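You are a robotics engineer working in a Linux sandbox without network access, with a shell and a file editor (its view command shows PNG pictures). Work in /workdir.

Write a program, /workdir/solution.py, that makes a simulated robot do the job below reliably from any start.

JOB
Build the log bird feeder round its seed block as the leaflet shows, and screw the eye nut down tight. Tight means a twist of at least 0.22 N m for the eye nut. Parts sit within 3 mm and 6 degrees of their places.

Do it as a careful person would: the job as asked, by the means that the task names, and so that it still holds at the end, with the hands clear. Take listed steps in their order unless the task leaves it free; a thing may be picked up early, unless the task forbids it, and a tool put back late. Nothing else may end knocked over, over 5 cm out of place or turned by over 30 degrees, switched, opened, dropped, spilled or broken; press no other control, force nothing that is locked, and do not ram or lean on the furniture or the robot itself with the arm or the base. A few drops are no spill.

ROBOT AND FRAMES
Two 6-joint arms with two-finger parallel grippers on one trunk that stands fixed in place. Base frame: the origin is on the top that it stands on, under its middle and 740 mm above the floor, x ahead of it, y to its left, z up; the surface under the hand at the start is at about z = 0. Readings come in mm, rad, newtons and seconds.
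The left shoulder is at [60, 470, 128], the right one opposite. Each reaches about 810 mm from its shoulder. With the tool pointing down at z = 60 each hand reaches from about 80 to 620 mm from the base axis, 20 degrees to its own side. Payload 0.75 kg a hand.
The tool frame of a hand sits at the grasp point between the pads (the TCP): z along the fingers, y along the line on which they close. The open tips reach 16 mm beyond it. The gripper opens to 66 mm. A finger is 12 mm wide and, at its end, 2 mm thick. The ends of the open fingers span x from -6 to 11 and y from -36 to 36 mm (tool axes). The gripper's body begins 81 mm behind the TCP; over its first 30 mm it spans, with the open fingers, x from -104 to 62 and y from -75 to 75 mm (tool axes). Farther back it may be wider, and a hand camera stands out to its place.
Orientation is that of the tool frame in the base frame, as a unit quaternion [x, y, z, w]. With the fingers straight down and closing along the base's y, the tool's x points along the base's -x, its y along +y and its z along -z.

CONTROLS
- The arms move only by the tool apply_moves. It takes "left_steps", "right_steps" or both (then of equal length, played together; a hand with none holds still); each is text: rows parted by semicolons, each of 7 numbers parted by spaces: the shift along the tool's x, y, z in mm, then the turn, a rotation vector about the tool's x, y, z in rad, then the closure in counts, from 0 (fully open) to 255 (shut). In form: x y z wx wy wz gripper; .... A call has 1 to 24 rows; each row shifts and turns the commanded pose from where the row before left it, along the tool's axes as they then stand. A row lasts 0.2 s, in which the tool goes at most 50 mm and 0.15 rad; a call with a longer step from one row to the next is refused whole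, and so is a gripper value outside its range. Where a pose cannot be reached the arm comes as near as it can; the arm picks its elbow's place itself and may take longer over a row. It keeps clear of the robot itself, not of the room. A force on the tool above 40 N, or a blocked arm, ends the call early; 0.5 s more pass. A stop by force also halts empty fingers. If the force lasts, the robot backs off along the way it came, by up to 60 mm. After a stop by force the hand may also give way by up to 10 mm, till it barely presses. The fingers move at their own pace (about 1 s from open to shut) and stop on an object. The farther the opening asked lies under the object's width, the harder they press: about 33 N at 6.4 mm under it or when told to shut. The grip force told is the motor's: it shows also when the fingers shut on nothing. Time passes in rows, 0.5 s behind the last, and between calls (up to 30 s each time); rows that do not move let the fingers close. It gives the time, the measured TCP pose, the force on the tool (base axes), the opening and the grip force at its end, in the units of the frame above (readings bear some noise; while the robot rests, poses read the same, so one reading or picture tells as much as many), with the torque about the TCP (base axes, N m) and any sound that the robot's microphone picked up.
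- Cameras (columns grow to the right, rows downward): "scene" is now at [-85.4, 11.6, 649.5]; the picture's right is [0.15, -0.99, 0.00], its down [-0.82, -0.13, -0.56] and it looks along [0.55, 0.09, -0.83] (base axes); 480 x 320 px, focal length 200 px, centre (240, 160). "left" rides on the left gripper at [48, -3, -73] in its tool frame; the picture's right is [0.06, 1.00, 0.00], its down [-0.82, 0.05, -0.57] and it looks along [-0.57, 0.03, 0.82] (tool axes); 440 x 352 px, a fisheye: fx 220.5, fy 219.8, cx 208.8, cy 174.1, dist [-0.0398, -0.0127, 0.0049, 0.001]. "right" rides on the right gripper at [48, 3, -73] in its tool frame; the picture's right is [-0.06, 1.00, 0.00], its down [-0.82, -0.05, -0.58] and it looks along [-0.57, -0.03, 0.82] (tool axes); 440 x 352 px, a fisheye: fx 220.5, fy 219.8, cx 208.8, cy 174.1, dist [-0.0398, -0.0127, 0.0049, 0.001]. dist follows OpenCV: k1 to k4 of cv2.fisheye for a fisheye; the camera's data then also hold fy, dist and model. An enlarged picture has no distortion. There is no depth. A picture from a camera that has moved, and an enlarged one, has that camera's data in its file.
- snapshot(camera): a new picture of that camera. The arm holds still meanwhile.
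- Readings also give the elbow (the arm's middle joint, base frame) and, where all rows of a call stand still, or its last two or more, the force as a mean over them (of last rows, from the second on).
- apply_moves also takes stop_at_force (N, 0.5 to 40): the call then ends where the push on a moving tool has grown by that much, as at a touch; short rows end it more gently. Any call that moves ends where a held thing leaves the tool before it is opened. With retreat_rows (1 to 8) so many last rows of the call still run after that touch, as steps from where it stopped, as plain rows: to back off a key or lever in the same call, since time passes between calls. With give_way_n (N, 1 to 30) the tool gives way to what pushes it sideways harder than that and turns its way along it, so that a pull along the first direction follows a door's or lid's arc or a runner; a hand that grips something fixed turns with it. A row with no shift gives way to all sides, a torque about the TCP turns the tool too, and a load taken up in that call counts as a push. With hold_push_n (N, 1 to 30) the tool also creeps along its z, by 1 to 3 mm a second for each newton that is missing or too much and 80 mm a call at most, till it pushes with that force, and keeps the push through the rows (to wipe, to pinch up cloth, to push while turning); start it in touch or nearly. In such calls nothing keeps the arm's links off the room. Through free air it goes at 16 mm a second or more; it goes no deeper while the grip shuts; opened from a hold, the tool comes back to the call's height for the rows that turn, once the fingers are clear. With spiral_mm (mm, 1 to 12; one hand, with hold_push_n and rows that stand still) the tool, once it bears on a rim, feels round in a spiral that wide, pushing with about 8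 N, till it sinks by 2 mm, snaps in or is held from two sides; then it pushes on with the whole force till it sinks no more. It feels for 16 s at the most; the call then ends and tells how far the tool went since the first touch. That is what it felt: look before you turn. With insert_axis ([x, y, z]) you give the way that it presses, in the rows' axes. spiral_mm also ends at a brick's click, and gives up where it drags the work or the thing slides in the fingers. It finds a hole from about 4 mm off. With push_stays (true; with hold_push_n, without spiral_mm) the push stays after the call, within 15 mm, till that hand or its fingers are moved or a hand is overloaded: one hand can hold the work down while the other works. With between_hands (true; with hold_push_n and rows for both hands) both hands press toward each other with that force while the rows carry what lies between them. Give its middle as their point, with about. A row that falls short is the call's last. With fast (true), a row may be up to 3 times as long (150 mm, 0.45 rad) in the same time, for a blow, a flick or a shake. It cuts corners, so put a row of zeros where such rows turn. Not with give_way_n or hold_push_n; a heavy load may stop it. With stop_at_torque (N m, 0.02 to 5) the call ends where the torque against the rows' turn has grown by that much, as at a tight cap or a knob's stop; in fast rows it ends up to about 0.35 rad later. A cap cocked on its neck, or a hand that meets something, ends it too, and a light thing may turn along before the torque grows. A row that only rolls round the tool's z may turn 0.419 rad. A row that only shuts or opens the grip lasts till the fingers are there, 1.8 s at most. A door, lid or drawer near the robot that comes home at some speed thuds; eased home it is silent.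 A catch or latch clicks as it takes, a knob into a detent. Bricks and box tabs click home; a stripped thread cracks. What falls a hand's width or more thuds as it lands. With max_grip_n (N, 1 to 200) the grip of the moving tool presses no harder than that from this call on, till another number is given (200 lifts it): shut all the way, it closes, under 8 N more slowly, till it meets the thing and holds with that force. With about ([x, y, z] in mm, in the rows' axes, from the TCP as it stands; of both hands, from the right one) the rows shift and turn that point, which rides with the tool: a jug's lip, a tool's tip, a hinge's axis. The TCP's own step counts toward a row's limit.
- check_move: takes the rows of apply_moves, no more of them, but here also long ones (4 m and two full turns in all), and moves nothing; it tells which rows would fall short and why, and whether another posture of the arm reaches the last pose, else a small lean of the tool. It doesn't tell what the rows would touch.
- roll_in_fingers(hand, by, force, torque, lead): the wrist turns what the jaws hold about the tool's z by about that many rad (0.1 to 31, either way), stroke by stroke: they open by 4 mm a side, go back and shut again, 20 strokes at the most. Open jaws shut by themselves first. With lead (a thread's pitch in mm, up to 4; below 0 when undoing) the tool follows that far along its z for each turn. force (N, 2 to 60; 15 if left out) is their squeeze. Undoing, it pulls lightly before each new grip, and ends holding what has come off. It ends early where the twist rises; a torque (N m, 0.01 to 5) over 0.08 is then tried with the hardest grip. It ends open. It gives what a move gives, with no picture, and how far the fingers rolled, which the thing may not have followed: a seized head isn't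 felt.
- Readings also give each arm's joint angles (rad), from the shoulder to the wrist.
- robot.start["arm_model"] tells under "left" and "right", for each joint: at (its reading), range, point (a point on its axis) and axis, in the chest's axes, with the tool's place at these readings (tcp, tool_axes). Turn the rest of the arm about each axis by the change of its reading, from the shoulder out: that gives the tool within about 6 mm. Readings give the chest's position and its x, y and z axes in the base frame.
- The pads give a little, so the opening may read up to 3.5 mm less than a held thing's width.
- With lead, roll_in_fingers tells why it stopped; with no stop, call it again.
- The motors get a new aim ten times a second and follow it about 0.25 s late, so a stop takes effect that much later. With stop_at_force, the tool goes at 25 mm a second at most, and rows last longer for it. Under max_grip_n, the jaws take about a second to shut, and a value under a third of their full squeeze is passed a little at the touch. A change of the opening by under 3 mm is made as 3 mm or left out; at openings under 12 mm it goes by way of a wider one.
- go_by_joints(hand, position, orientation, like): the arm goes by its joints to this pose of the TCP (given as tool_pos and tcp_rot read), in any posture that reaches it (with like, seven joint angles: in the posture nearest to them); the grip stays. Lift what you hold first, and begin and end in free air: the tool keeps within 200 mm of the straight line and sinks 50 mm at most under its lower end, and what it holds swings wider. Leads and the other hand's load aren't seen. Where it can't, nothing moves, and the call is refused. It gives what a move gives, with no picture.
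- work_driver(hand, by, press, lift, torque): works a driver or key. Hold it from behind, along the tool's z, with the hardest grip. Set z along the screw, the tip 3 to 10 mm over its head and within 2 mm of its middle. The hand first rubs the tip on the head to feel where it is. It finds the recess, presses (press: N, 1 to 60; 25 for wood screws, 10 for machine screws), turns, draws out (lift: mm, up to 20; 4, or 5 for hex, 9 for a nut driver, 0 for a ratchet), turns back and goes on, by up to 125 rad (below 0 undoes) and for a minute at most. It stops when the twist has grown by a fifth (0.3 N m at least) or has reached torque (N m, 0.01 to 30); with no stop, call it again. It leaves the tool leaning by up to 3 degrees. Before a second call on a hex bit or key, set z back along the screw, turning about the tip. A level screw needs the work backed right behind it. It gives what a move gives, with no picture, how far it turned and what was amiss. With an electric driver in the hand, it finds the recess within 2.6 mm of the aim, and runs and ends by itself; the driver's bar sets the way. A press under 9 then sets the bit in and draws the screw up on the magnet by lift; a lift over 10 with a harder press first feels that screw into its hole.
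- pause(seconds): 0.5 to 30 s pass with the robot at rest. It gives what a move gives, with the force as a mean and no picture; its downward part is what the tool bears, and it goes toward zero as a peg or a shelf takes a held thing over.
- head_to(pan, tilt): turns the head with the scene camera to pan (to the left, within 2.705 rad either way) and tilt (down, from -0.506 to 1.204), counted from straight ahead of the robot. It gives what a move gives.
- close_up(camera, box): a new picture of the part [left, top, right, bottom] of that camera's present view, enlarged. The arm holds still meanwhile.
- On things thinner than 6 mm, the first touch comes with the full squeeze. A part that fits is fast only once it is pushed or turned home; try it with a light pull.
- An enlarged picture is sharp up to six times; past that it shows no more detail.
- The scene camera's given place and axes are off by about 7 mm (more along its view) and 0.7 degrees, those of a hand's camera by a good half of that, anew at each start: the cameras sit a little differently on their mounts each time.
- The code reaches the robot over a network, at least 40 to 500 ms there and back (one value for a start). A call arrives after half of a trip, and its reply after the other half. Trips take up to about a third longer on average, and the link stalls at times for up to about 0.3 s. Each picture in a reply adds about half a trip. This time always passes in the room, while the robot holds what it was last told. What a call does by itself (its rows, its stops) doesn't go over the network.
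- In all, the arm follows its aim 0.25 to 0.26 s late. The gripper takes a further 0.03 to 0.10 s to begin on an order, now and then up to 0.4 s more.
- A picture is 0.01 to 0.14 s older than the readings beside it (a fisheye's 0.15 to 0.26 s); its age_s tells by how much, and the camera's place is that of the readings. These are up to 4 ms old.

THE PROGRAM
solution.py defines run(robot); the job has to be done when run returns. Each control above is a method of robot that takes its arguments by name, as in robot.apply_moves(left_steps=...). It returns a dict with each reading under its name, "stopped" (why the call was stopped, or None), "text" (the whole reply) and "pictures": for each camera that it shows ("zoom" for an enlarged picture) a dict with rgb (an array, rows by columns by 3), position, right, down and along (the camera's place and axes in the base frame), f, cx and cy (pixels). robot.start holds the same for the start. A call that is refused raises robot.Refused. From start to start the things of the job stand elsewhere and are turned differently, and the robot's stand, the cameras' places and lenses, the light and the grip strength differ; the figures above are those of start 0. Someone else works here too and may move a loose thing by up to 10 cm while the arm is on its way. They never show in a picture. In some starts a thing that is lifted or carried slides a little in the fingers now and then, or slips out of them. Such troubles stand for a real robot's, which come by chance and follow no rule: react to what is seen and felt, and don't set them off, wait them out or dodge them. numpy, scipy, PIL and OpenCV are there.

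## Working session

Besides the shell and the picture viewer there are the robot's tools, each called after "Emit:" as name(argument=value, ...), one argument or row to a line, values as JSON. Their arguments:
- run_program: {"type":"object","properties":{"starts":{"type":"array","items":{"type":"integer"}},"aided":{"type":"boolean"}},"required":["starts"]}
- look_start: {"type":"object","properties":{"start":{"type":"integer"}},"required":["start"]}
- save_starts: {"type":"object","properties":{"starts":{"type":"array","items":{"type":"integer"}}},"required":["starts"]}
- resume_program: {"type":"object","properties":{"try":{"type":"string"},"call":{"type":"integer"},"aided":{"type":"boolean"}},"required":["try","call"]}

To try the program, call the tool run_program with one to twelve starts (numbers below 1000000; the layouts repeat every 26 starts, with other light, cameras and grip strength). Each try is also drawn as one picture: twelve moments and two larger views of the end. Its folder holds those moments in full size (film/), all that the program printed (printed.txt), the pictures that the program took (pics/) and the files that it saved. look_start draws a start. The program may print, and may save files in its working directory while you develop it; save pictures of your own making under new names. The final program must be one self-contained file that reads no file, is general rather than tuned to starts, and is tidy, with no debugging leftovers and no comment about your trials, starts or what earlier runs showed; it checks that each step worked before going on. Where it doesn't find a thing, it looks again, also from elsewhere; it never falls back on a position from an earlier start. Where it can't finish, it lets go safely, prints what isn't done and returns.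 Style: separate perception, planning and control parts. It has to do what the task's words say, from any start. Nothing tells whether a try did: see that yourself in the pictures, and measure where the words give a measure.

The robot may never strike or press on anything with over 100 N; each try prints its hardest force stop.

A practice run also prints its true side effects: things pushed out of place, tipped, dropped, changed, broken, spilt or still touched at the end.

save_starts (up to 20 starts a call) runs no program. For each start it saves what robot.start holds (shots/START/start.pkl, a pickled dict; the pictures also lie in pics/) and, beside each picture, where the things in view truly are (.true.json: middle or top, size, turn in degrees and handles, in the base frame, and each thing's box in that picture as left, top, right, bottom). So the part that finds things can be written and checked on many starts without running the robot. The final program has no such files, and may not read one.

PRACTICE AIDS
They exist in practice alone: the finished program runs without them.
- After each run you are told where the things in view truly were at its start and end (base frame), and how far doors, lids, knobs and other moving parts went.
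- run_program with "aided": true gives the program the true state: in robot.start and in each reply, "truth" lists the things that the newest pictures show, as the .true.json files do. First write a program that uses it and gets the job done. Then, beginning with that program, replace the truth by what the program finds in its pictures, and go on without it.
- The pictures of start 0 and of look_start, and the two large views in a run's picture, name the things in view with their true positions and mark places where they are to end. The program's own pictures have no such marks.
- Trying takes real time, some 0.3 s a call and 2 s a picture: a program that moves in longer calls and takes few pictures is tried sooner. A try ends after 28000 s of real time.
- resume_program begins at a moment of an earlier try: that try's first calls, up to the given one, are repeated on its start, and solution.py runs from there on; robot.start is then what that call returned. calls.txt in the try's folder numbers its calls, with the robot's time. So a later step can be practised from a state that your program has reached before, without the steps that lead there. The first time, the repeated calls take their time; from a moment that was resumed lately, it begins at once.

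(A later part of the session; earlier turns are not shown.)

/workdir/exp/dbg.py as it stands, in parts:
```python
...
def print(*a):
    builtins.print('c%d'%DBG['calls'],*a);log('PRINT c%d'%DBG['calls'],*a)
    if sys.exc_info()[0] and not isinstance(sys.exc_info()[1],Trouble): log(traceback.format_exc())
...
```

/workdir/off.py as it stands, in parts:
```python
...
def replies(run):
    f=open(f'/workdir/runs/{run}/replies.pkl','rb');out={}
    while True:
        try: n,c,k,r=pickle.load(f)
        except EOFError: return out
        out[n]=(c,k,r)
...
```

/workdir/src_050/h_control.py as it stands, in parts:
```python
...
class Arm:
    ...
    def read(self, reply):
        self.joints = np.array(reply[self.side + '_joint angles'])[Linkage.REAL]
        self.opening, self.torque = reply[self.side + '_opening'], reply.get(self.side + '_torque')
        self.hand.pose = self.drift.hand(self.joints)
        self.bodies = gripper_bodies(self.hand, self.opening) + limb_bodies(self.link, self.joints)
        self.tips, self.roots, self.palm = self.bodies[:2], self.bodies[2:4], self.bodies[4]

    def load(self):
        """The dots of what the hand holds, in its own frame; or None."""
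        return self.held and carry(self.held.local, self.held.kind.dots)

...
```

```bash
cd /workdir && cat src/d_search.py; cat exp/dbg.py
```

```text
# ======================================================================================
# Perception: finding the parts
# ======================================================================================

def find_table(view):
    """The table, as the outline of the patches of mat at its level."""
    points = np.moveaxis(np.mgrid[0:800:4, -800:800:4, 0:1][..., 0], 0, -1)
    pixels = view.project(points)
    mat = (view.shows(pixels) & (view.likeness(pixels, MAT) > 0.3)).astype(np.uint8)
    patch = points[cv2.morphologyEx(mat, cv2.MORPH_OPEN, np.ones((6, 6))) > 0][:, :2]
    corners = cv2.approxPolyDP(cv2.convexHull(patch.astype(np.float32)), 6, True)[:, 0]
    return Body(np.eye(4), Backdrop([Solid(extrude(corners, 2, -2, 0), MAT)], step=40.0))


def surroundings(table):
    """The room that the arms keep out of: the furniture beside the table, and the mast of the head."""
    low, high = table.shape.low[1] - 25, table.shape.high[1] + 50
    boxes = [((0, low - 300, 0), (900, low, 230)), ((0, high, 0), (900, high + 300, 230)), ((0, -60, 0), (70, 60, 600))]
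    return Body(np.eye(4), Shape([Solid(block(*box), ANY) for box in boxes], step=200.0))


def on_table(table, part):
    return table.shape.distance(part.position[None] * (1, 1, 0))[0] < 40 + part.kind.size / 2


def rest_belief(kind, height=None, slip=6.0, swing=8.0, tilt=np.inf):
    """The information about a part that lies somewhere near here, on a level top."""
    tilt = min(kind.wobble, tilt)
    return information((slip, slip, height or min(0.05 + kind.wobble / 2, 2.0)), (tilt, tilt, swing))


def levelling(kind, poses):
    """The rotation vector that takes a part in a pose (or in each of several) to the nearest of its ways to lie."""
    ups = kind.lyings[np.argmax(poses[..., 2, :3] @ kind.lyings[:, 2, :3].T, axis=-1), 2, :3]
    return np.cross(np.einsum('...ij,...j->...i', poses[..., :3, :3], ups), Z)


def levelled(kind, where):
    return nudge(where @ shift(*kind.centre), np.array([0, 0, 0, *levelling(kind, where)])) @ shift(*-kind.centre)


def lower(part, eye, grounds):
    """Level a part (but for the nut), and slide it along the line of sight till it rests on the grounds or table."""
    if part.kind is not NUT:
        part.pose = levelled(part.kind, part.pose)
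    play = np.array([(x, y, 0.0) for x, y in itertools.product((-4, -2, 0, 2, 4), repeat=2)])
    for _ in range(2):
        gap = part.position[2]
        if part.kind not in FIXTURES:
            edges = carry(part.pose, part.shape.points)
            dots = (edges[np.argsort(edges[:, 2])[:len(edges) // 2:2]] + play[:, None]).reshape(-1, 3)
            above = part.position + 1e5 * Z
            gaps = np.minimum((first_hit(grounds, above, dots - above)[0] - 1) * 1e5, dots[:, 2])
            gap = np.where(gaps > gaps.mean() - 60, gaps, np.inf).reshape(len(play), -1).min(axis=1).max()
        ray = part.position - eye
        part.pose = shift(*(ray * -gap / ray[2])) @ part.pose


def distinct(kind, poses, scores, count, spacing):
    """Indices of the poses with the best scores, of which no two put the part in nearly the same place."""
    marks = carry(poses[:, None] @ kind.alike, kind.shape.high[None])[:, :, 0]
    chosen, left = [], np.argsort(-scores)
    while len(left) and len(chosen) < count:
        chosen.append(left[0])
        left = left[np.maximum(np.linalg.norm(marks[left] - marks[left[0], 0], axis=2).min(axis=1),
                               np.linalg.norm(poses[left, :3, 3] - poses[left[0], :3, 3], axis=1)) > spacing]
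    return chosen


class Silhouettes:
    """The cells of a grid that a small part covers, seen along z, in thousands of turns about its middle."""

    CELL, SIDE, PLAY = 1.6, 32, 7

    def __init__(self, kind):
        self.turns = np.tile(np.eye(4), (6000, 1, 1))
        self.turns[:, :3, :3] = Rotation.from_quat(np.random.default_rng(0).normal(size=(6000, 4))).as_matrix()
        self.turns = self.turns @ shift(*-kind.centre)
        cells = (carry(self.turns, kind.shape.skin)[..., :2] / self.CELL + self.SIDE / 2).astype(int)
        self.masks = np.zeros((6000, self.SIDE ** 2), np.float32)
        np.put_along_axis(self.masks, cells @ (self.SIDE, 1), self.CELL ** 2, axis=1)

    def match(self, worth):
        """For each turn, the pose in which the part covers the most worth (a function of points), and that sum."""
        half = self.SIDE // 2 + self.PLAY
        patch = worth((np.moveaxis(np.mgrid[-half:half, -half:half, 0:1][..., 0], 0, -1) + (0.5, 0.5, 0)) * self.CELL)
        windows = np.lib.stride_tricks.sliding_window_view(patch, (self.SIDE, self.SIDE))
        sums = self.masks @ windows.reshape(-1, self.SIDE ** 2).T
        poses, best = self.turns.copy(), np.column_stack(np.unravel_index(sums.argmax(axis=1), windows.shape[:2]))
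        poses[:, :2, 3] += (best - self.PLAY) * self.CELL
        return poses, sums.max(axis=1)


NUT_OUTLINES = Silhouettes(NUT)


class Search:
    """Finds parts in a view, where they explain its colours better than the known bodies do."""

    PITCH = 2
    SAMPLES = 160

    def __init__(self, view, table, known, seed):
        self.view, self.table, self.known = view, table, []
        self.random = np.random.default_rng(seed)
        self.size = view.size // self.PITCH
        self.pixels = np.mgrid[:self.size[1], :self.size[0]][::-1].reshape(2, -1).T * self.PITCH
        self.rays = view.rays(self.pixels)
        self.likeness = LIKENESS[view.colour[self.pixels[:, 1], self.pixels[:, 0]]]
        self.reach, self.material = np.full(len(self.rays), np.inf), np.full(len(self.rays), ANY)
        self.speckle = self._contrast(5, 11, 0.04)
        for body in (table, *known):
            self.add(body)

    def _contrast(self, wide, blur, full):
        """How much each pixel's brightness stands out from that of a window so wide, from 0 to 1."""
        grey = self.view.rgb.mean(axis=2).astype(np.uint8)
        contrast = cv2.blur(np.abs(np.log((grey + 8.0) / (cv2.medianBlur(grey, wide) + 8.0))), (blur, blur))
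        return np.minimum(contrast[self.pixels[:, 1], self.pixels[:, 0]] / full, 1)

    def add(self, body):
        self.known.append(body)
        reach, material = first_hit([body], self.view.position, self.rays)
        closer = reach < self.reach
        self.reach[closer], self.material[closer] = reach[closer], material[closer]
        self.gains = None

    def _gains(self):
        """For each pixel and material, how much better it would explain the pixel.

        Seed is speckled; wood in the shade looks much like copper; what the leaflet shows does not count.
        """
        expected = np.where(self.material == ANY, 0.6, self.likeness[np.arange(len(self.rays)), self.material])
        gains = self.likeness - expected[:, None]
        gains[:, SEED] = self.likeness[:, SEED] * self.speckle ** 2 - expected
        gains[np.isin(self.material, (WOOD, BOARD, RED, SEED)), COPPER] *= 0.45
        gains[self.material == PAPER] = 0
        return gains

    def gain(self, kind, poses):
        """For each pose, how much better such a part there would explain the colours (-1 to 1)."""
        shape, few = kind.looks, slice(self.SAMPLES * (4 if kind in FIXTURES else 1))
        points = carry(poses, shape.skin[few])
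        toward = self.view.position - points
        distance = np.linalg.norm(toward, axis=-1)
        normals = shape.skin_normals[few] @ np.swapaxes(poses[:, :3, :3], 1, 2)
        weight = np.maximum(np.sum(toward * normals, axis=-1), 0)
        pixels = self.view.project(points)
        cell = np.clip(pixels / self.PITCH + 0.5, 0, self.size - 1).astype(int) @ (1, self.size[0])
        seen = self.view.shows(pixels) & (distance < self.reach[cell] + (0 if kind in FIXTURES else 25))
        return np.sum(self.gains[cell, shape.skin_materials[few]] * weight * seen, axis=1) / (weight.sum(axis=1) + 1e-9)

    def guesses(self, kind, rest, tries=5000, keep=60):
        """The best few poses of a part that lies in this way: random guesses, bred toward more gain."""
        shape, random = kind.looks, self.random
        merit = np.maximum(self.gains[:, np.unique(shape.skin_materials)].max(axis=1) - 0.2, 0) ** 2
        merit = merit * (self.material != ANY) + 1e-9
        picks = random.choice(len(merit), tries, p=merit / merit.sum())
        pixels, poses = self.pixels[picks], np.tile(rest, (tries, 1, 1))
        if kind not in FIXTURES:
            behind = self.view.position[2] + self.rays[picks, 2] * np.minimum(self.reach[picks], 1e4)
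            poses[:, 2, 3] += np.where(np.arange(tries) % 3, 10, np.clip(behind, 0, 200))
        poses[:, :3] = about(2, random.uniform(0, 2 * np.pi, tries)) @ poses[:, :3]
        spots = np.einsum('nij,nj->ni', poses[:, :3, :3], random.choice(shape.skin, tries)) + poses[:, :3, 3]
        poses[:, :3, 3] += self.view.on_level(pixels, spots[:, 2:]) - spots
        size = kind.size
        for spread in (1.0, 0.6, 0.35, 0.2, 0.1):
            poses = self._best(kind, poses, keep, size * spread / 8)[0]
            young = np.repeat(poses, 16, axis=0)
            young[:, :3, :3] = about(2, random.normal(size=len(young)) * 25 * DEG * spread) @ young[:, :3, :3]
            young[:, :2, 3] += random.normal(size=(len(young), 2)) * size / 8 * spread
            poses = np.vstack([poses, young])
            keep = keep * 3 // 4
        return self._best(kind, poses, 6, size / 6)

    def _best(self, kind, poses, count, spacing):
        gain = self.gain(kind, poses)
        chosen = distinct(kind, poses, gain, count, spacing)
        return poses[chosen], gain[chosen]

    def _steel(self):
        """A picture of how much each pixel looks like steel on bare ground: it glints, and it mirrors the warm room."""
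        scale, size = self.view.focal[0] / (1.2 * self.view.position[2]), self.size[::-1]
        at = self.pixels[:, 1], self.pixels[:, 0]
        colour = cv2.GaussianBlur(self.view.rgb, (0, 0), max(0.5 * scale, 0.8))[at] + 8
        redness = np.log(colour[:, 0] / colour[:, 1]).reshape(size)
        disc = cv2.getStructuringElement(cv2.MORPH_ELLIPSE, (int(26 * scale / self.PITCH) | 1,) * 2)
        on_tray = redness.ravel()[self.material == TRAY]
        least = np.percentile(on_tray, 30) if len(on_tray) else -1
        ground = np.maximum(cv2.morphologyEx(redness, cv2.MORPH_OPEN, disc), least)
        warmth = np.clip((redness - ground) / 0.06 - 0.3, 0, 1)
        grey = self.likeness[:, [STEEL, TRAY, MAT, BLACK]].max(axis=1)
        glint = (grey * self._contrast(int(26 * scale) | 1, 1, 0.25)).reshape(size)
        plain, bare = (cv2.erode(np.isin(self.material, materials).astype(np.uint8).reshape(size), np.ones((7, 7)))
                       for materials in ((TRAY, MAT), (TRAY, MAT, BOARD)))
        wooden = CHANCE[self.view.colour[at]][:, [WOOD, SEED]].sum(axis=1).reshape(size)
        return (np.where(plain, 1 - (1 - warmth) * (1 - 0.4 * glint), glint * bare) * (1 - wooden)).astype(np.float32)

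    def _nut_guesses(self, steel, spot):
        """Poses, resting or leaning, in which the nut's silhouette covers most steel round a spot; and that area."""
        frame = pose(spot, axes_from(spot - self.view.position, X))
        poses, covered = NUT_OUTLINES.match(lambda cells: steel(carry(frame, cells)) - 0.3)
        poses = frame @ poses
        lean = np.linalg.norm(levelling(NUT, poses), axis=1)
        fits = covered > max(60, covered.max() / 2)
        resting, leaning = (poses[kept][distinct(NUT, poses[kept], covered[kept], 9, 9.0)]
                            for kept in (fits & (lean < 0.3), fits & (lean > 0.3) & (lean < 0.7)))
        guesses = [*(levelled(NUT, where) for where in resting), *leaning]
        rises = [8 - carry(guess, NUT.dots)[:, 2].min() for guess in guesses]
        sight = frame[:3, 2] / frame[2, 2]
        return [shift(*(sight * rise)) @ guess for guess, rise in zip(guesses, rises)], covered.max()

    def _find_nut(self):
        """The nut, which may lean any way: at one of the largest spots of steel, in the turn whose edges suit best."""
        view, picture = self.view, self._steel()

        def steel(points):
            pixels = view.project(points)
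            return view.sample(picture, pixels / self.PITCH) * view.shows(pixels)

        points = np.moveaxis(np.mgrid[240:800:2, -700:700:2, 20:21][..., 0], 0, -1)
        distance = np.linalg.norm(points - view.position, axis=-1)
        areas = steel(points) ** 2 * (view.position[2] - 20) / distance * (distance < 2 * view.focal[0])
        areas = cv2.GaussianBlur(areas, (0, 0), 5)
        trays = [body for body in self.known if body.shape is PARTS_TRAY.shape]
        best, support, least = None, 0.0, areas.max() / 2
        for _ in range(3):
            spot = points.reshape(-1, 3)[np.argmax(areas)]
            guesses, covered = self._nut_guesses(steel, spot) if areas.max() > least else ([], 0)
            areas[np.linalg.norm(points - spot, axis=-1) < 40] = 0
            if guesses:
                nut = Part(NUT, guesses[0])
                share = best_fit([(view, [nut], self.known)], nut, guesses, rest_belief(NUT, 6.0, 10.0))[0]
                nut.mix_ups = [inverse(nut.pose) @ guess for guess in guesses]
                on_tray = any(apart(tray.pose, nut.pose)[0] < 190 for tray in trays)
                merit = share + covered / 800 - (0.1 if on_tray else 0.25)
                best, support = max((best, support), (nut, merit), key=lambda option: option[1])
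        return best, support

    def find(self, kind):
        """The likeliest further part of this kind, and the share of its outline that the view bears out."""
        if kind is NUT:
            return self._find_nut()
        if self.gains is None:
            self.gains = self._gains()
        guesses = [guess for rest in kind.rests for guess in zip(*self.guesses(kind, rest))]
        for rack in (body for body in self.known if body.shape is RACK.shape and kind is LOG):
            guesses += zip(rack.pose @ RACK_SLOTS, self.gain(kind, rack.pose @ RACK_SLOTS) * 1.1)
        guesses.sort(key=lambda guess: -guess[1])
        best, merit, support = None, 0.0, 0.0
        for where, gain in guesses:
            if gain < max(0.1, 0.6 * guesses[0][1]) or support > 0.85:
                break
            body = Body(where, kind.looks)
            fit = Fit([(self.view, [body], self.known)], {body: rest_belief(kind, 12.0, 10.0)})
            fit.run((12.0, 6.0, 3.0, 1.5)[kind not in FIXTURES:])
            share, gain = weighed(fit.support(body)), self.gain(kind, body.pose[None])[0]
            part = Part(kind, body.pose)
            if on_table(self.table, part) and gain > 0.1 and share * gain ** 0.5 > merit:
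                best, merit, support = part, share * gain ** 0.5, share
        return best, support


class World:
    """What is known of the things on the table. It is stale when something is not where it was."""

    def __init__(self):
        self.table, self.room, self.parts, self.stale = None, None, [], False
        self.last_seen, self.searches = {}, 0

    def of(self, *kinds):
        return [part for part in self.parts if part.kind in kinds]

    def loose(self, *kinds):
        """The parts that still lie about."""
        return [part for part in self.of(*kinds or KINDS) if part.parent is None and part.kind not in FIXTURES]

    def lacks(self, kind):
        return len(self.of(kind)) < kind.count

    @property
    def floor(self):
        return next(iter(self.of(FLOOR)), None)

    def feeder(self):
        """The floor, and the parts that sit on it."""
        return [self.floor] + [part for part in self.parts if part.parent is self.floor]

    def on_seat(self, kind, seat):
        return [part for part in self.of(kind) if part.parent is self.floor and apart(part.local, seat)[0] < 14]

    def open_steps(self):
        """The steps that have empty seats: each a kind of part and those seats."""
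        steps = [(kind, [seat for seat in seats if not self.on_seat(kind, seat)]) for kind, seats in STEPS]
        return [step for step in steps if step[1]]

    def strays(self):
        """The loose parts that lie on the feeder."""
        return [part for part in self.loose() if np.linalg.norm((part.middle - self.floor.position)[:2]) < 80]

    def doubted(self):
        """The parts of the feeder that have to be looked at, from the top down."""
        return sorted((part for part in self.feeder() if not part.sure), key=lambda part: -part.local[2, 3])

    def above(self, part):
        """The parts of the feeder that belong to later steps than this one."""
        later = itertools.dropwhile(lambda step: not any(part in self.on_seat(step[0], at) for at in step[1]), STEPS)
        return [other for kind, seats in list(later)[1:] for seat in seats for other in self.on_seat(kind, seat)]

    def doubt_top(self):
        """Cast doubt on the parts of the last step that has been begun."""
        for part in self.feeder()[1:]:
            part.sure = part.sure and bool(self.above(part))

    def forget(self, part):
        self.last_seen[part.kind] = part.middle
        self.parts.remove(part)

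    def discover(self, view, kinds, blockers, bars):
        """Add and return the lacking parts of these kinds that the view shows.

        The bars are ever lower shares of outline that have to show. Bits of other things look
        like the nut, so it comes last and has to meet the first bar.
        """
        count = len(self.parts)
        rounds = [(bar, [kind for kind in kinds if kind is not NUT]) for bar in bars]
        for bar, sought in [*rounds, (bars[0], [NUT] * (NUT in kinds))]:
            lacking = [kind for kind in sought if self.lacks(kind)]
            self.searches += 1
            search = lacking and Search(view, self.table, [*self.parts, *blockers], self.searches)
            for kind in lacking:
                while self.lacks(kind):
                    part, support = search.find(kind)
                    if support < bar:
                        break
                    search.add(part)
                    self.parts.append(part)
        return self.parts[count:]


import pickle,time,traceback,io,zlib,base64,sys,builtins
np.set_printoptions(precision=1,suppress=True,linewidth=250)
DBG=dict(rec='',n=0,calls=0,t=0,t0=time.time(),truth={},job=None,floor=None)
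def log(*a):
    with open('log.txt','a') as f: builtins.print(*a,file=f)
def print(*a):
    builtins.print('c%d'%DBG['calls'],*a);log('PRINT c%d'%DBG['calls'],*a)
    if sys.exc_info()[0] and not isinstance(sys.exc_info()[1],Trouble): log(traceback.format_exc())
def tilt_of(d): return np.arccos(np.clip(unit(d)[2],-1,1))/DEG
def P6(p): return np.r_[p[:3,3],Rotation.from_matrix(p[:3,:3]).as_euler('ZYX',degrees=True)]
def D6(a,b): return offset(a,b)*[1,1,1,57.3,57.3,57.3]
def overlay(view,bodies,blockers=(),S=2):
    im=cv2.resize(view.rgb[:,:,::-1].clip(0,255).astype(np.uint8),None,fx=S,fy=S,interpolation=cv2.INTER_CUBIC)
    tr=Trace(view,list(bodies),[*bodies,*[b for b in blockers if b not in bodies]])
    if len(tr.local):
        tr.scan(3);e,m=tr.match(tr.points(),1.2)
        for p,a,s,mm in zip(tr.pixels,tr.across,tr.span,m):
            t=a[::-1]*(1,-1)*s*0.25
            cv2.line(im,tuple((((p-t+.5)*S-.5)*16).astype(int)),tuple((((p+t+.5)*S-.5)*16).astype(int)),(255,255,0) if mm>0.4 else (255,0,255),1,cv2.LINE_AA,4)
    return im
TNAME={'floor':'feeder floor','log':'notched log','gable':'gable','seed block':'seed block','roof':'feeder roof','collar':'copper collar','eye nut':'eye nut'}
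def true_of(part):
    """my error against the truth, both relative to the floor"""
    w=DBG['job'].world;f=DBG['floor']
    if f is None or part.kind.name not in TNAME: return ''
    yaw=heading(w.floor.pose[:3,0]);ty=yaw+wrapped(f['yaw']-yaw,90)
    into=w.floor.pose@inverse(shift(*f['centre'][:2])@turn(Z,ty))
    T=[(np.linalg.norm(carry(into,t['centre'])-part.middle),k,t) for k,t in enumerate(DBG['truth']) if t['name']==TNAME[part.kind.name]]
    if not T: return 'T none'
    t=min(T)[2];my=heading(part.pose[:3,0])+(90 if part.kind is ROOF else 0)
    return 'Terr %s yaw %.0f tilt %.0f/%s'%(part.middle-carry(into,t['centre']),wrapped(my-yaw-t['yaw']+ty,180),tilt_of(part.pose[:3,2]),t.get('tilt'))
def wrap(cls,name,before=None,after=None):
    old=getattr(cls,name)
    def new(self,*a,**k):
        if before: before(self,*a,**k)
        r=old(self,*a,**k)
        if after: after(r,self,*a,**k)
        return r
    setattr(cls,name,new)
_look=Eyes.look
def look(self,arm,target=None,**k):
    DBG['n']+=1;n=DBG['n'];_run=Fit.run;last=[]
    open('look_%03d.bin'%n,'wb').write(freeze(DBG['job'],(arm,target,k)))
    def run(f,s):
        _run(f,s)
        if not last:
            seen=list(dict.fromkeys(p for _,B,_ in f.sights for p in B));f.txt='share %.2f/%d'%f.support(*seen)
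            f.txt+=''.join(' %.2f/%d'%f.support(p) for p in (target,arm.held) if p in seen)
            f.views=[(v,B,bl) for v,B,bl in f.sights if B]
        last.append(f);return f
    Fit.run=run;before=arm.drift.hand(arm.joints);held=arm.held and arm.held.local;fl=self.world.floor.pose;tp=target and target.pose;DBG['rec']=''
    try: return _look(self,arm,target,**k)
    finally:
        Fit.run=_run;f=last[0] if last else None
        for i,(v,B,bl) in enumerate(f.views if f else ()):
            cv2.imwrite(f'L{n:03d}_{i}.jpg',overlay(v,B+(arm.tips if v.parent is arm.camera else []),bl,1.5),[cv2.IMWRITE_JPEG_QUALITY,85])
        log(f"  L{n} c{DBG['calls']} {arm.side[0]}",f and f.txt,'hand',D6(arm.hand.pose,before),*(['held',D6(arm.held.local,held)] if held is not None else []),
            *(['tgt',D6(target.pose,tp)] if target else []),'fl',D6(self.world.floor.pose,fl)[[0,1,5]],true_of(target or arm.held) if target or arm.held else '',DBG['rec'])
Eyes.look=look
_slide=best_slide
def best_slide(view,bodies,*a):
    r=_slide(view,bodies,*a);DBG['rec']=DBG.get('rec','')+' slide %.2f'%r[1]+(str(D6(r[0],bodies[0].pose)) if r[1]>0.05 else '');return r
_bestfit=best_fit
def best_fit(s,part,starts,*b,**k):
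    p=part.pose;r=_bestfit(s,part,starts,*b,**k);DBG['rec']+=' BEST %s %.2f'%(D6(part.pose,p),r[0]);return r
_call=Rig.call
def call(self,c,**k):
    r=_call(self,c,**k);DBG['calls']+=1;DBG['t']=r.get('t',DBG['t']);DBG['last']=r
    if r.get('pictures') and 'truth' in r and (c=='snapshot' or not DBG['truth']): DBG['truth']=r['truth']
    for t in r.get('truth',()) if c in('snapshot','close_up') else ():
        if t['name']=='feeder floor': DBG['floor']=t
    with open('replies.pkl','ab') as f: pickle.dump((DBG['calls'],c,k,{a:b for a,b in r.items() if a!='pictures' and (a!='truth' or c in('snapshot','close_up'))}),f)
    if r['stopped'] or any(w in r['text'].lower() for w in ('sound','short','thud','click','crack')): log('  !!',DBG['calls'],c,r['stopped'],'|',' / '.join(l for l in r['text'].split('\n') if not l.startswith(('left','right','t:','chest','head p','stopped','truth')))[:300])
    return r
Rig.call=call
wrap(Arm,'squeeze',after=lambda r,s,f:log('  grip',s.side,s.opening,DBG['last'][s.side+'_finger_force']))
def show(w):
    log(' | '.join(p.kind.name[-4:]+'?'*(not p.sure)+str(P6(p.pose).round(0).astype(int).tolist()).replace(', ',',') for p in w.parts if p.parent is None))
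_pano=Eyes._panorama
def pano(self): DBG['pano']=_pano(self);return DBG['pano']
Eyes._panorama=pano
def surveyed(r,s):
    show(s.world);v=DBG['pano'];cv2.imwrite('S%04d.jpg'%DBG['calls'],overlay(v,[p for p in s.world.parts],s.blockers(v),1),[cv2.IMWRITE_JPEG_QUALITY,85])
def presurvey(s): log('survey c',DBG['calls']);open('survey_%04d.bin'%DBG['calls'],'wb').write(freeze(DBG['job'],None))
wrap(Eyes,'first_survey',after=surveyed);wrap(Eyes,'survey',presurvey,surveyed)
def preexplore(s,arm,kind,place): log('explore',kind.name,place,arm.side,P6(arm.hand.pose));open('explore_%04d.bin'%DBG['calls'],'wb').write(freeze(DBG['job'],(arm,kind,place)))
wrap(Eyes,'explore',preexplore,lambda r,s,arm,kind,place:log('  ->',[(P6(p.pose),p.sure) for p in s.world.loose(kind) if np.linalg.norm(p.middle-place)<100 or kind.count==1]))
wrap(Eyes,'judge',after=lambda r,s,arm,p:log('    judged',p.kind.name,p.sure,'%.2f %.2f'%r[:2],D6(r[2],p.local),true_seat(p)))
def true_seat(p): return 'SEAT '+true_of(p)
wrap(Hands,'take',lambda s,g:log('take',g.part.kind.name,'cost %.1f'%g.cost,g.arm.side,P6(g.part.pose),P6(g.part.pose@g.tool),'w',g.width))
wrap(Hands,'hand_over',lambda s,a,p,g:log('hand-over',P6(p),'cost %.1f'%g.cost,'w',g.width))
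wrap(Hands,'put_down',lambda s,a,p:log('put down',P6(p)))
wrap(Hands,'perch',lambda s,c:log('perch',P6(c.pose)))
wrap(Hands,'watch',after=lambda r,s,*a:log('watch',r and P6(r.camera.pose)))
wrap(Hands,'sight_rod',after=lambda r,s,*a:log('  sighted',[(p.kind.name,P6(p.local)) for p in s.world.feeder() if p.kind in (ROOF,COLLAR)]))
_dip=Arm.dip
def dip(s,d):
    p=s.hand.position;_dip(s,d);log('    dip %.1f moved'%d,s.hand.position-p)
Arm.dip=dip
wrap(Job,'make_room',lambda s,p:log('make room',p.kind.name))
wrap(Hands,'misfit',after=lambda r,s,*a:log('    misfit',sys._getframe(2).f_code.co_name,np.round(r,1).tolist()))
wrap(Job,'check',lambda s,p:log('check',p.kind.name))
TW=[]
wrap(TwistGauge,'twist',after=lambda r,*a:TW.append(round(float(r),2)))
def stroked(r,s,nut): log('stroke',TW,'z %.1f'%nut.local[2,3],'floor',P6(s.world.floor.pose)[[0,1,3]],[(t['centre'],t['yaw']) for t in DBG['truth'] if t['name'] in('eye nut','feeder floor')]);TW.clear()
wrap(Hands,'stroke',after=stroked)
def _names():
    d={}
    for k,v in list(globals().items()):
        if isinstance(v,(type,Kind,Shape)) and getattr(v,'__module__',__name__)==__name__: d[k]=v
        if isinstance(v,Kind): d[k+'.shape']=v.shape
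    for s in (-1,1): d[f'TIPS{s}']=TIPS[s];d[f'ROOTS{s}']=ROOTS[s]
    return d
def freeze(J,extra):
    ids={id(v):k for k,v in _names().items()};ids[id(J.rig.robot)]='robot'
    for b in [*J.world.parts,*J.rig.bodies(),J.world.room]:
        if b and b.stamp is not None: ids[id(b.stamp)]='none'
    for a in ('rgb','smooth','colour'):
        if getattr(J.eyes.wide,a,None) is not None: ids[id(getattr(J.eyes.wide,a))]='none'
    class P(pickle.Pickler):
        def persistent_id(s,o): return ids.get(id(o))
    f=io.BytesIO();P(f).dump((J,extra,{k:DBG[k] for k in ('n','calls','t','floor')}));return zlib.compress(f.getvalue(),1)
def restore(robot,blob=None):
    names=_names();names['robot']=robot;names['none']=None
    class U(pickle.Unpickler):
        def persistent_load(s,k): return names[k]
    J,extra,d=U(io.BytesIO(zlib.decompress(blob or base64.b64decode(CHECKPOINT)))).load();DBG.update(d);DBG['job']=J
    if not hasattr(J.world,'room'): J.world.room=surroundings(J.world.table)
    for a in J.rig.arms: a.drift.__dict__.setdefault('misses',0)
    return J,extra
def checkpoint(J):
    if J.world.floor: open('cp_%d.bin'%DBG['calls'],'wb').write(freeze(J,None))
    log('CP',DBG['calls'],'stage',J.stage(),'try',J.tries[J.stage()],'t',round(DBG['t']),'real',round(time.time()-DBG['t0']))
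    if DBG.get('stop') and DBG['stop'](J): raise SystemExit
wrap(Job,'advance',checkpoint)
def run(robot):
    if 'CHECKPOINT' in globals(): job=restore(robot)[0];job.tries[job.stage()]-=1
    else: job=Job(robot)
    DBG['job']=job
    try: job.work()
    except SystemExit: pass
    except Exception: log(traceback.format_exc());builtins.print(traceback.format_exc()[-600:])
    try: job.finish()
    except Exception: log(traceback.format_exc());builtins.print(traceback.format_exc()[-600:])
    print('t',round(DBG['t']),'real',round(time.time()-DBG['t0']))
```

```bash
cd /workdir && cat > t93.py <<'EOF'
"""slips in dbg runs: which part, where the hand was"""
import glob,pickle,re,sys
for d in sorted(glob.glob('runs/04[2-9]_*')):
    try: L=open(d+'/log.txt').read().split('\n')
    except: continue
    R=None
    last=''
    for l in L:
        if l.startswith('take'): last=l.split(' cost')[0]
        if l.startswith('perch'): last='perch'
        if l.startswith('hand-over'): last+=' HO'
        if l.startswith('PRINT') and 'slipped' in l:
            c=int(l.split()[1][1:]);side='left' if 'left' in l else 'right'
            if R is None:
                R={};f=open(d+'/replies.pkl','rb')
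                while True:
                    try: n,cc,k,r=pickle.load(f);R[n]=r
                    except EOFError: break
            r=R.get(c,{})
            print(d[5:],c,last,side,[round(x) for x in r.get(side+'_tool_pos',[])],str(r.get('stopped'))[:30])
EOF
python3 t93.py; grep -n "left the tool" runs/050_start*/calls.txt | cut -c1-160 | head -12; head -3 runs/050_start236/calls.txt | cut -c1-200
```

```text
042_start101 47 take seed block left [684, 211, 66] stopped in row 6 (left hand): 
042_start101 424 take log right [263, -229, 113] stopped in row 5 (right hand):
042_start101 678 perch left [506, 259, 76] stopped in row 23 (left hand):
042_start87 283 take log right [461, -411, 126] stopped in row 5 (right hand):
044_start101 713 perch left [503, 252, 34] stopped in row 4 (left hand): 
044_start104 218 take log right [510, -332, 59] stopped in row 6 (right hand):
044_start86 740 take eye nut right [449, -2, 235] None
045_start116 476 perch left [501, 200, 71] stopped in row 24 (left hand):
045_start116 538 take eye nut left [589, 375, 54] stopped in row 6 (left hand): 
045_start118 63 take seed block left [529, 126, 245] stopped in row 11 (left hand):
045_start122 174 take log HO right [501, -232, 118] stopped in row 12 (right hand)
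045_start123 222 take log right [472, -266, 65] stopped in row 6 (right hand):
045_start123 550 take gable left [493, 117, 148] stopped in row 6 (left hand): 
046_start125 238 take log right [565, -329, 97] stopped in row 6 (right hand):
046_start129 502 perch left [478, 276, 59] stopped in row 15 (left hand):
046_start150 134 take log right [597, -360, 131] stopped in row 18 (right hand)
046_start150 323 take log right [604, -216, 64] stopped in row 6 (right hand):
047_start158 312 take log right [468, -308, 60] stopped in row 6 (right hand):
047_start163 188 take log right [319, -242, 150] stopped in row 11 (right hand)
047_start173 514 perch left [456, 307, 156] stopped in row 8 (left hand): 
047_start173 609 take eye nut left [558, 430, 54] stopped in row 6 (left hand): 
048_start181 254 take log right [550, -158, 57] stopped in row 6 (right hand):
049_start211 575 take eye nut left [551, 431, 54] stopped in row 6 (left hand): 
049_start214 457 perch left [570, 334, 68] stopped in row 23 (left hand):
049_start222 109 take log HO right [367, -67, 127] stopped in row 12 (right hand)
049_start222 251 take log right [467, -313, 62] stopped in row 6 (right hand):
049_start222 503 take gable left [482, 216, 146] stopped in row 24 (left hand):
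1 2.2 s apply_moves
2 4.0 s go_by_joints
3 4.1 s snapshot
```

```bash
cd /workdir && cat /tmp/ed.py; cat off.py | head -70; grep -n "^def \|^class " src/c_vision.py src/f_kinematics.py; sed -n '/^class Body/,/^def first_hit/p' src/c_vision.py
```

```text
def sub(f,a,b,n=1):
    p='/workdir/src/'+f if not f.startswith('/') else f;s=open(p).read();assert s.count(a)>=1,(f,a);assert n!=1 or s.count(a)==1,(f,a,s.count(a));open(p,'w').write(s.replace(a,b))
def cut(f,a,b,new):
    p='/workdir/src/'+f if not f.startswith('/') else f;s=open(p).read();i=s.index(a);j=s.index(b,i);open(p,'w').write(s[:i]+new+s[j:])
"""offline loader with the debug layer: from off import *"""
import glob,os,json,sys
_src=''.join(open(f).read() for f in sorted(glob.glob('/workdir/'+os.environ.get('SRC','src')+'/*.py')))+'\n'+open('/workdir/exp/dbg.py').read()
open('/tmp/all_src.py','w').write(_src)
os.makedirs('/tmp/off',exist_ok=True);os.chdir('/tmp/off')
exec(compile(_src,'/tmp/all_src.py','exec'))
import builtins
print=builtins.print
def log(*a):
    if not QUIET: builtins.print(*a)
QUIET=os.environ.get("QUIET")
class NoRobot:
    class Refused(Exception): pass
def thaw(run,name,robot=None):
    return restore(robot or NoRobot(),open(f'/workdir/runs/{run}/{name}.bin','rb').read())
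def grid(ims,cols,out='/workdir/m.png'):
    h=max(i.shape[0] for i in ims);w=max(i.shape[1] for i in ims)
    M=np.zeros((h*((len(ims)+cols-1)//cols),w*cols,3),np.uint8)
    for k,i in enumerate(ims): M[k//cols*h:k//cols*h+i.shape[0],k%cols*w:k%cols*w+i.shape[1]]=i
    cv2.imwrite(out,M)
def load_pic(path):
    d=json.load(open(path.replace('.png','.json')))
    d={k:(np.array(v) if isinstance(v,list) else v) for k,v in d.items()}
    d['rgb']=cv2.imread(path)[:,:,::-1].copy()
    return d
def replies(run):
    f=open(f'/workdir/runs/{run}/replies.pkl','rb');out={}
    while True:
        try: n,c,k,r=pickle.load(f)
        except EOFError: return out
        out[n]=(c,k,r)
class Replay(NoRobot):
    """serves the recorded replies after call n"""
    def __init__(s,run,n=0):
        s.run,s.n,s.R=run,n,replies(run)
        pics=sorted((int(os.path.basename(p).split('_')[0]),p) for p in glob.glob(f'/workdir/runs/{run}/pics/*.png'))
        calls=[n for n,(c,k,r) in s.R.items() if c in('snapshot','close_up')]
        s.P=dict(zip(calls,[p for n,p in pics if n]))
    def __getattr__(s,name):
        if name.startswith('_'): raise AttributeError(name)
        def f(**k):
            s.n+=1;c,kk,r=s.R[s.n];assert c==name,(s.n,c,name)
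            r=dict(r);r['pictures']={p.split('_')[-1][:-4]:load_pic(p) for p in [s.P.get(s.n)] if p}
            return r
        return f
def replay(run,name):
    rb=Replay(run);J,extra=thaw(run,name,rb);rb.n=DBG['calls'];return J,extra
src/c_vision.py:17:def colour_tables():
src/c_vision.py:43:def information(shift_sigma, turn_sigma, frame=np.eye(4)):
src/c_vision.py:50:class Body:
src/c_vision.py:78:class Part(Body):
src/c_vision.py:90:def given_pose(picture):
src/c_vision.py:95:class Camera(Body):
src/c_vision.py:118:class View(Body):
src/c_vision.py:178:def first_hit(bodies, eye, rays):
src/c_vision.py:189:class Trace:
src/c_vision.py:292:class Fit:
src/c_vision.py:359:def weighed(support, least=70.0):
src/c_vision.py:365:def swing_into_place(views, mover, pivot, bodies, blockers, degrees):
src/c_vision.py:376:def best_slide(view, bodies, blockers, frame, reach, degrees):
src/c_vision.py:395:def best_fit(sights, part, starts, belief, slacks=(4.0, 2.0, 1.2), lead=0.02):
src/c_vision.py:407:def correlation(signal, patterns, weights):
src/c_vision.py:414:def notch_scores(view, blockers, log, end, rolls):
src/c_vision.py:440:def mend_roll(sights, log, margin):
src/f_kinematics.py:5:def about(axis, angles):
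src/f_kinematics.py:16:class Linkage:
class Body:
    """A rigid thing whose pose is kept relative to a parent body, or to the robot's base."""

    def __init__(self, local, shape=None, parent=None):
        self.local, self.shape, self.parent = local, shape, parent
        self.stamp = None

    @property
    def pose(self):
        return self.local if self.parent is None else self.parent.pose @ self.local

    @pose.setter
    def pose(self, value):
        self.local = value if self.parent is None else inverse(self.parent.pose) @ value

    @property
    def position(self):
        return self.pose[:3, 3]

    def attach(self, parent):
        where = self.pose
        self.parent = parent
        self.pose = where

    def rides_on(self, other):
        return self is other or (self.parent is not None and self.parent.rides_on(other))


class Part(Body):
    """A thing on the table. It is sure while it has been seen well enough to act on."""

    def __init__(self, kind, where):
        super().__init__(where, kind.shape)
        self.kind, self.sure, self.mix_ups = kind, kind in FIXTURES, kind.mix_ups

    @property
    def middle(self):
        return carry(self.pose, self.kind.centre)


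def given_pose(picture):
    axes = axes_from(picture['along'], picture['right'])
    return pose(picture['position'], axes)


class Camera(Body):
    """A camera, with the gains that take out its colour cast."""

    def __init__(self, local, parent=None):
        super().__init__(local, parent=parent)
        self.gains = np.ones(3)

    def balance(self, picture):
        """Set the gains so that the green mat in this picture gets its usual colour."""
        view = View(picture, self)
        pixels = view.project(np.mgrid[250:700:15, -650:650:15, 0:1].reshape(3, -1).T)
        colours = view.sample(view.smooth, pixels[view.shows(pixels)][None])[0] + 6
        greenish = colours[colours[:, 1] > colours[:, ::2].max(axis=1)]
        if len(greenish) > 50:
            red, blue, green = COLOURS[MAT][0]
            self.gains = np.exp([red + green, green, blue + green]) / np.median(greenish, axis=0)

    def flattened(self, picture, level):
        """A picture of this camera in which all that is darker than a level has one black shade."""
        dark = np.all(cv2.blur(picture['rgb'], (3, 3)) * self.gains < level, axis=2, keepdims=True)
        return dict(picture, rgb=np.where(dark, 45 / self.gains, picture['rgb']))


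class View(Body):
    """A picture with its lens. As a body it has x to the right, y down and z ahead."""

    def __init__(self, picture, camera):
        super().__init__(np.eye(4), parent=camera)
        self.rgb = picture['rgb'].astype(np.float32)
        self.size = np.array(self.rgb.shape[1::-1])
        self.focal = np.array([picture['f'], picture.get('fy', picture['f'])])
        self.centre = np.array([picture['cx'], picture['cy']]) - 0.5
        self.distortion = picture.get('dist')
        self.smooth = cv2.GaussianBlur(self.rgb, (0, 0), 0.7)
        balanced = np.clip((self.smooth + 6) * camera.gains - 6, 0, 255).astype(np.int32)
        self.colour = (balanced // 4) @ (4096, 64, 1)
        glare = (balanced[..., 1] > 222) & (balanced[..., 0] > balanced[..., 2] + 10)
        self.colour[glare | (self.smooth[..., :2].min(axis=2) > 250)] = -1

    def _radius(self, angle):
        return angle * np.polyval([*self.distortion[::-1], 1], angle ** 2)

    def project(self, points):
        """Pixels of points given in the base frame."""
        local = carry(inverse(self.pose), points)
        if self.distortion is None:
            return self.centre + self.focal * local[..., :2] / np.maximum(local[..., 2:], 1e-3)
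        off = np.maximum(np.linalg.norm(local[..., :2], axis=-1, keepdims=True), 1e-9)
        angle = np.minimum(np.arctan2(off, local[..., 2:]), 1.5)
        return self.centre + self.focal * local[..., :2] / off * self._radius(angle)

    def rays(self, pixels):
        """Unit directions, in the base frame, in which these pixels look."""
        flat = (np.asarray(pixels, float) - self.centre) / self.focal
        depth = np.ones_like(flat[..., :1])
        if self.distortion is not None:
            radius = np.maximum(np.linalg.norm(flat, axis=-1, keepdims=True), 1e-9)
            table = np.linspace(0, 1.5, 300)
            angle = np.interp(radius, self._radius(table), table)
            flat, depth = flat / radius * np.sin(angle), np.cos(angle)
        return unit(np.concatenate([flat, depth], axis=-1) @ self.pose[:3, :3].T)

    def on_level(self, pixels, height):
        """Where the rays of these pixels meet a level plane."""
        rays = self.rays(pixels)
        return self.position + rays * (height - self.position[2]) / np.minimum(rays[..., 2:], -1e-3)

    def shows(self, pixels, border=3):
        inside = np.all((pixels >= border) & (pixels <= self.size - 1 - border), axis=-1)
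        if self.distortion is not None:
            inside &= np.linalg.norm((pixels - self.centre) / self.focal, axis=-1) < 0.97
        return inside

    def sample(self, image, pixels):
        """Values of an image of this view's size at a 2-D array of pixels."""
        return cv2.remap(image, pixels.astype(np.float32), None, cv2.INTER_LINEAR, borderMode=cv2.BORDER_REPLICATE)

    def likeness(self, pixels, materials):
        """How much the pixels look like these materials, from 0 to 1."""
        at = np.clip(pixels + 0.5, 0, self.size - 1).astype(int)
        return LIKENESS[self.colour[at[..., 1], at[..., 0]], materials]


def first_hit(bodies, eye, rays):
```

```bash
cd /workdir && cat mock.py | head -90; cat mockall.sh; ls exp | tr '\n' ' '
```

```text
"""dry run of planning+control on true layouts with a perfect arm and no vision: mock.py LAYOUTS"""
import dev,traceback
from dev import *
from layouts import layout
class Robot:
    class Refused(Exception): pass
    def __init__(s,n):
        s.start=pickle.load(open(f'/workdir/shots/{n}/start.pkl','rb'))
        s.link={h:Linkage(s.start['arm_model'][h],s.start['chest position']) for h in('left','right')}
        s.q={h:np.array(s.start[h+'_joint angles'])[Linkage.REAL] for h in s.link};s.op={h:66. for h in s.link}
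        s.aim={h:s.link[h].tool(s.q[h]) for h in s.link};s.rows=0;s.calls=0
    def reply(s):
        r={'stopped':None,'text':''};s.calls+=1
        for h in s.link:
            q=np.zeros(7);q[Linkage.REAL]=s.q[h];r[h+'_joint angles']=q;r[h+'_opening']=s.op[h];r[h+'_torque']=[0,0,0.4+(s.strokes>3)]
        return r
    strokes=0
    def go_by_joints(s,hand,position,orientation,like):
        s.aim[hand]=pose(position,Rotation.from_quat(orientation).as_matrix());s.q[hand]=s.link[hand].postures(s.aim[hand])[0];return s.reply()
    def apply_moves(s,max_grip_n=None,**k):
        (key,rows),=k.items();h=key.split('_')[0]
        for row in rows.split(';'):
            v=np.array(row.split(),float);s.aim[h]=s.aim[h]@pose(v[:3],rotation(v[3:6]));s.rows+=1
        s.q[h]=s.link[h].postures(s.aim[h])[0]
        s.op[h]=66*(1-v[6]/255) if v[6]<255 else s.width[h]-1.5
        return s.reply()
dev.Play.commands=lambda s,start,p:p
dev.Play.learn=lambda *a:None
dev.Play.sag=np.zeros(6)
def look(s,arm,target=None,**k):
    arm.drift.covariance*=0.01;arm.drift.misses=0;return 1.0
Eyes.look=look;Eyes.survey=lambda s:setattr(s.world,'stale',False)
_close=Hands.close_on
def close_on(s,grip,*a,**k): s.rig.robot.width[grip.arm.side]=grip.width;return _close(s,grip,*a,**k)
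Hands.close_on=close_on
def explore(s,arm,kind,place):
    for p in s.world.loose(kind):
        if np.linalg.norm(p.middle-place)<30: p.sure=True
Eyes.explore=explore
_dip=Arm.dip
Arm.dip=lambda s,d:_dip(s,d if d>-13.9 or d<-14.1 else 0)
NOTE=[]
def note(cls,name,f):
    old=getattr(cls,name)
    def new(s,*a,**k):
        r=old(s,*a,**k);NOTE.append(f(r,s,*a));return r
    setattr(cls,name,new)
note(Hands,'hand_over',lambda r,s,a,p,g:'H'+g.arm.held.kind.name[:3])
note(Hands,'put_down',lambda *a:'PUT')
note(Hands,'watch',lambda r,s,*a:'watch(%s)'%(r and '%s slant %.0f az %.0f d %.0f'%(r.side[0],np.degrees(np.arccos(unit(r.camera.position-carry(s.world.floor.pose,130*Z))[2])),heading(r.camera.position-s.world.floor.position),np.linalg.norm(r.camera.position-carry(s.world.floor.pose,130*Z)))))
note(Hands,'view',lambda r,s,place,d,part=None:'v%s%.1f'%(part and part.kind.name[:1],np.linalg.norm(r.camera.position-place)/d) if r else 'NOVIEW')
_stroke=Hands.stroke
def stroke(s,nut): s.rig.robot.strokes+=1;_stroke(s,nut);return s.rig.robot.strokes>4
Hands.stroke=stroke
def make(n):
    rb=Robot(n);rb.width={};J=Job(rb);w=J.world;w.parts=layout(n)
    w.table=Body(np.eye(4),Backdrop([Solid(block((100,-596,-2),(695,628,0)),MAT)],step=40.));w.room=surroundings(w.table)
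    tray=w.of(PARTS_TRAY)[0]
    if w.lacks(COLLAR): w.parts.append(Part(COLLAR,tray.pose@shift(88,-60,TRAY_TOP)))
    if w.lacks(NUT): w.parts.append(Part(NUT,tray.pose@shift(88,20,TRAY_TOP)@turn(Z,n*50)@NUT.rests[1]))
    for p in w.of(LOG,GABLE,ROOF): p.sure=p.pose[2,2]>0.9 and p.position[2]>RAIL_TOP+5
    for arm in J.rig.arms: arm.renew_aim(J.hands.rest_pose(arm))
    return J
if __name__=='__main__':
  for n in map(int,sys.argv[1:]):
    t=time.time();J=make(n);NOTE.clear();dev.print=lambda x:NOTE.append('OK' if 'is built' in x else 'FAIL' if 'Not done' in x else '['+x[9:32]+'@%d]'%J.stage())
    try: J.work();J.finish()
    except Exception: traceback.print_exc()
    G=[(k,len(list(g))) for k,g in itertools.groupby(x for x in NOTE if not x.startswith(('v','watch(l','watch(r')))]
    print(n,' '.join(k+('*%d'%c)*(c>1) for k,c in G)[:150],'| cpu %.0f'%(time.time()-t),flush=True)
export OMP_NUM_THREADS=1 OPENBLAS_NUM_THREADS=1; cd /workdir
(timeout 570 python3 mock.py $(seq 0 2 25) > /tmp/mA.txt 2>&1 & timeout 570 python3 mock.py $(seq 1 2 25) > /tmp/mB.txt 2>&1; wait); cat /tmp/mA.txt /tmp/mB.txt | sort -n
dbg.py dbg_old.py direct.py e1.py e10.py e11.py e12.py e13.py e14.py e15.py e16.py e2.py e3.py e4.py e5.py e6.py e7.py e8.py e9.py fix.py simple.py tell.py 
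```

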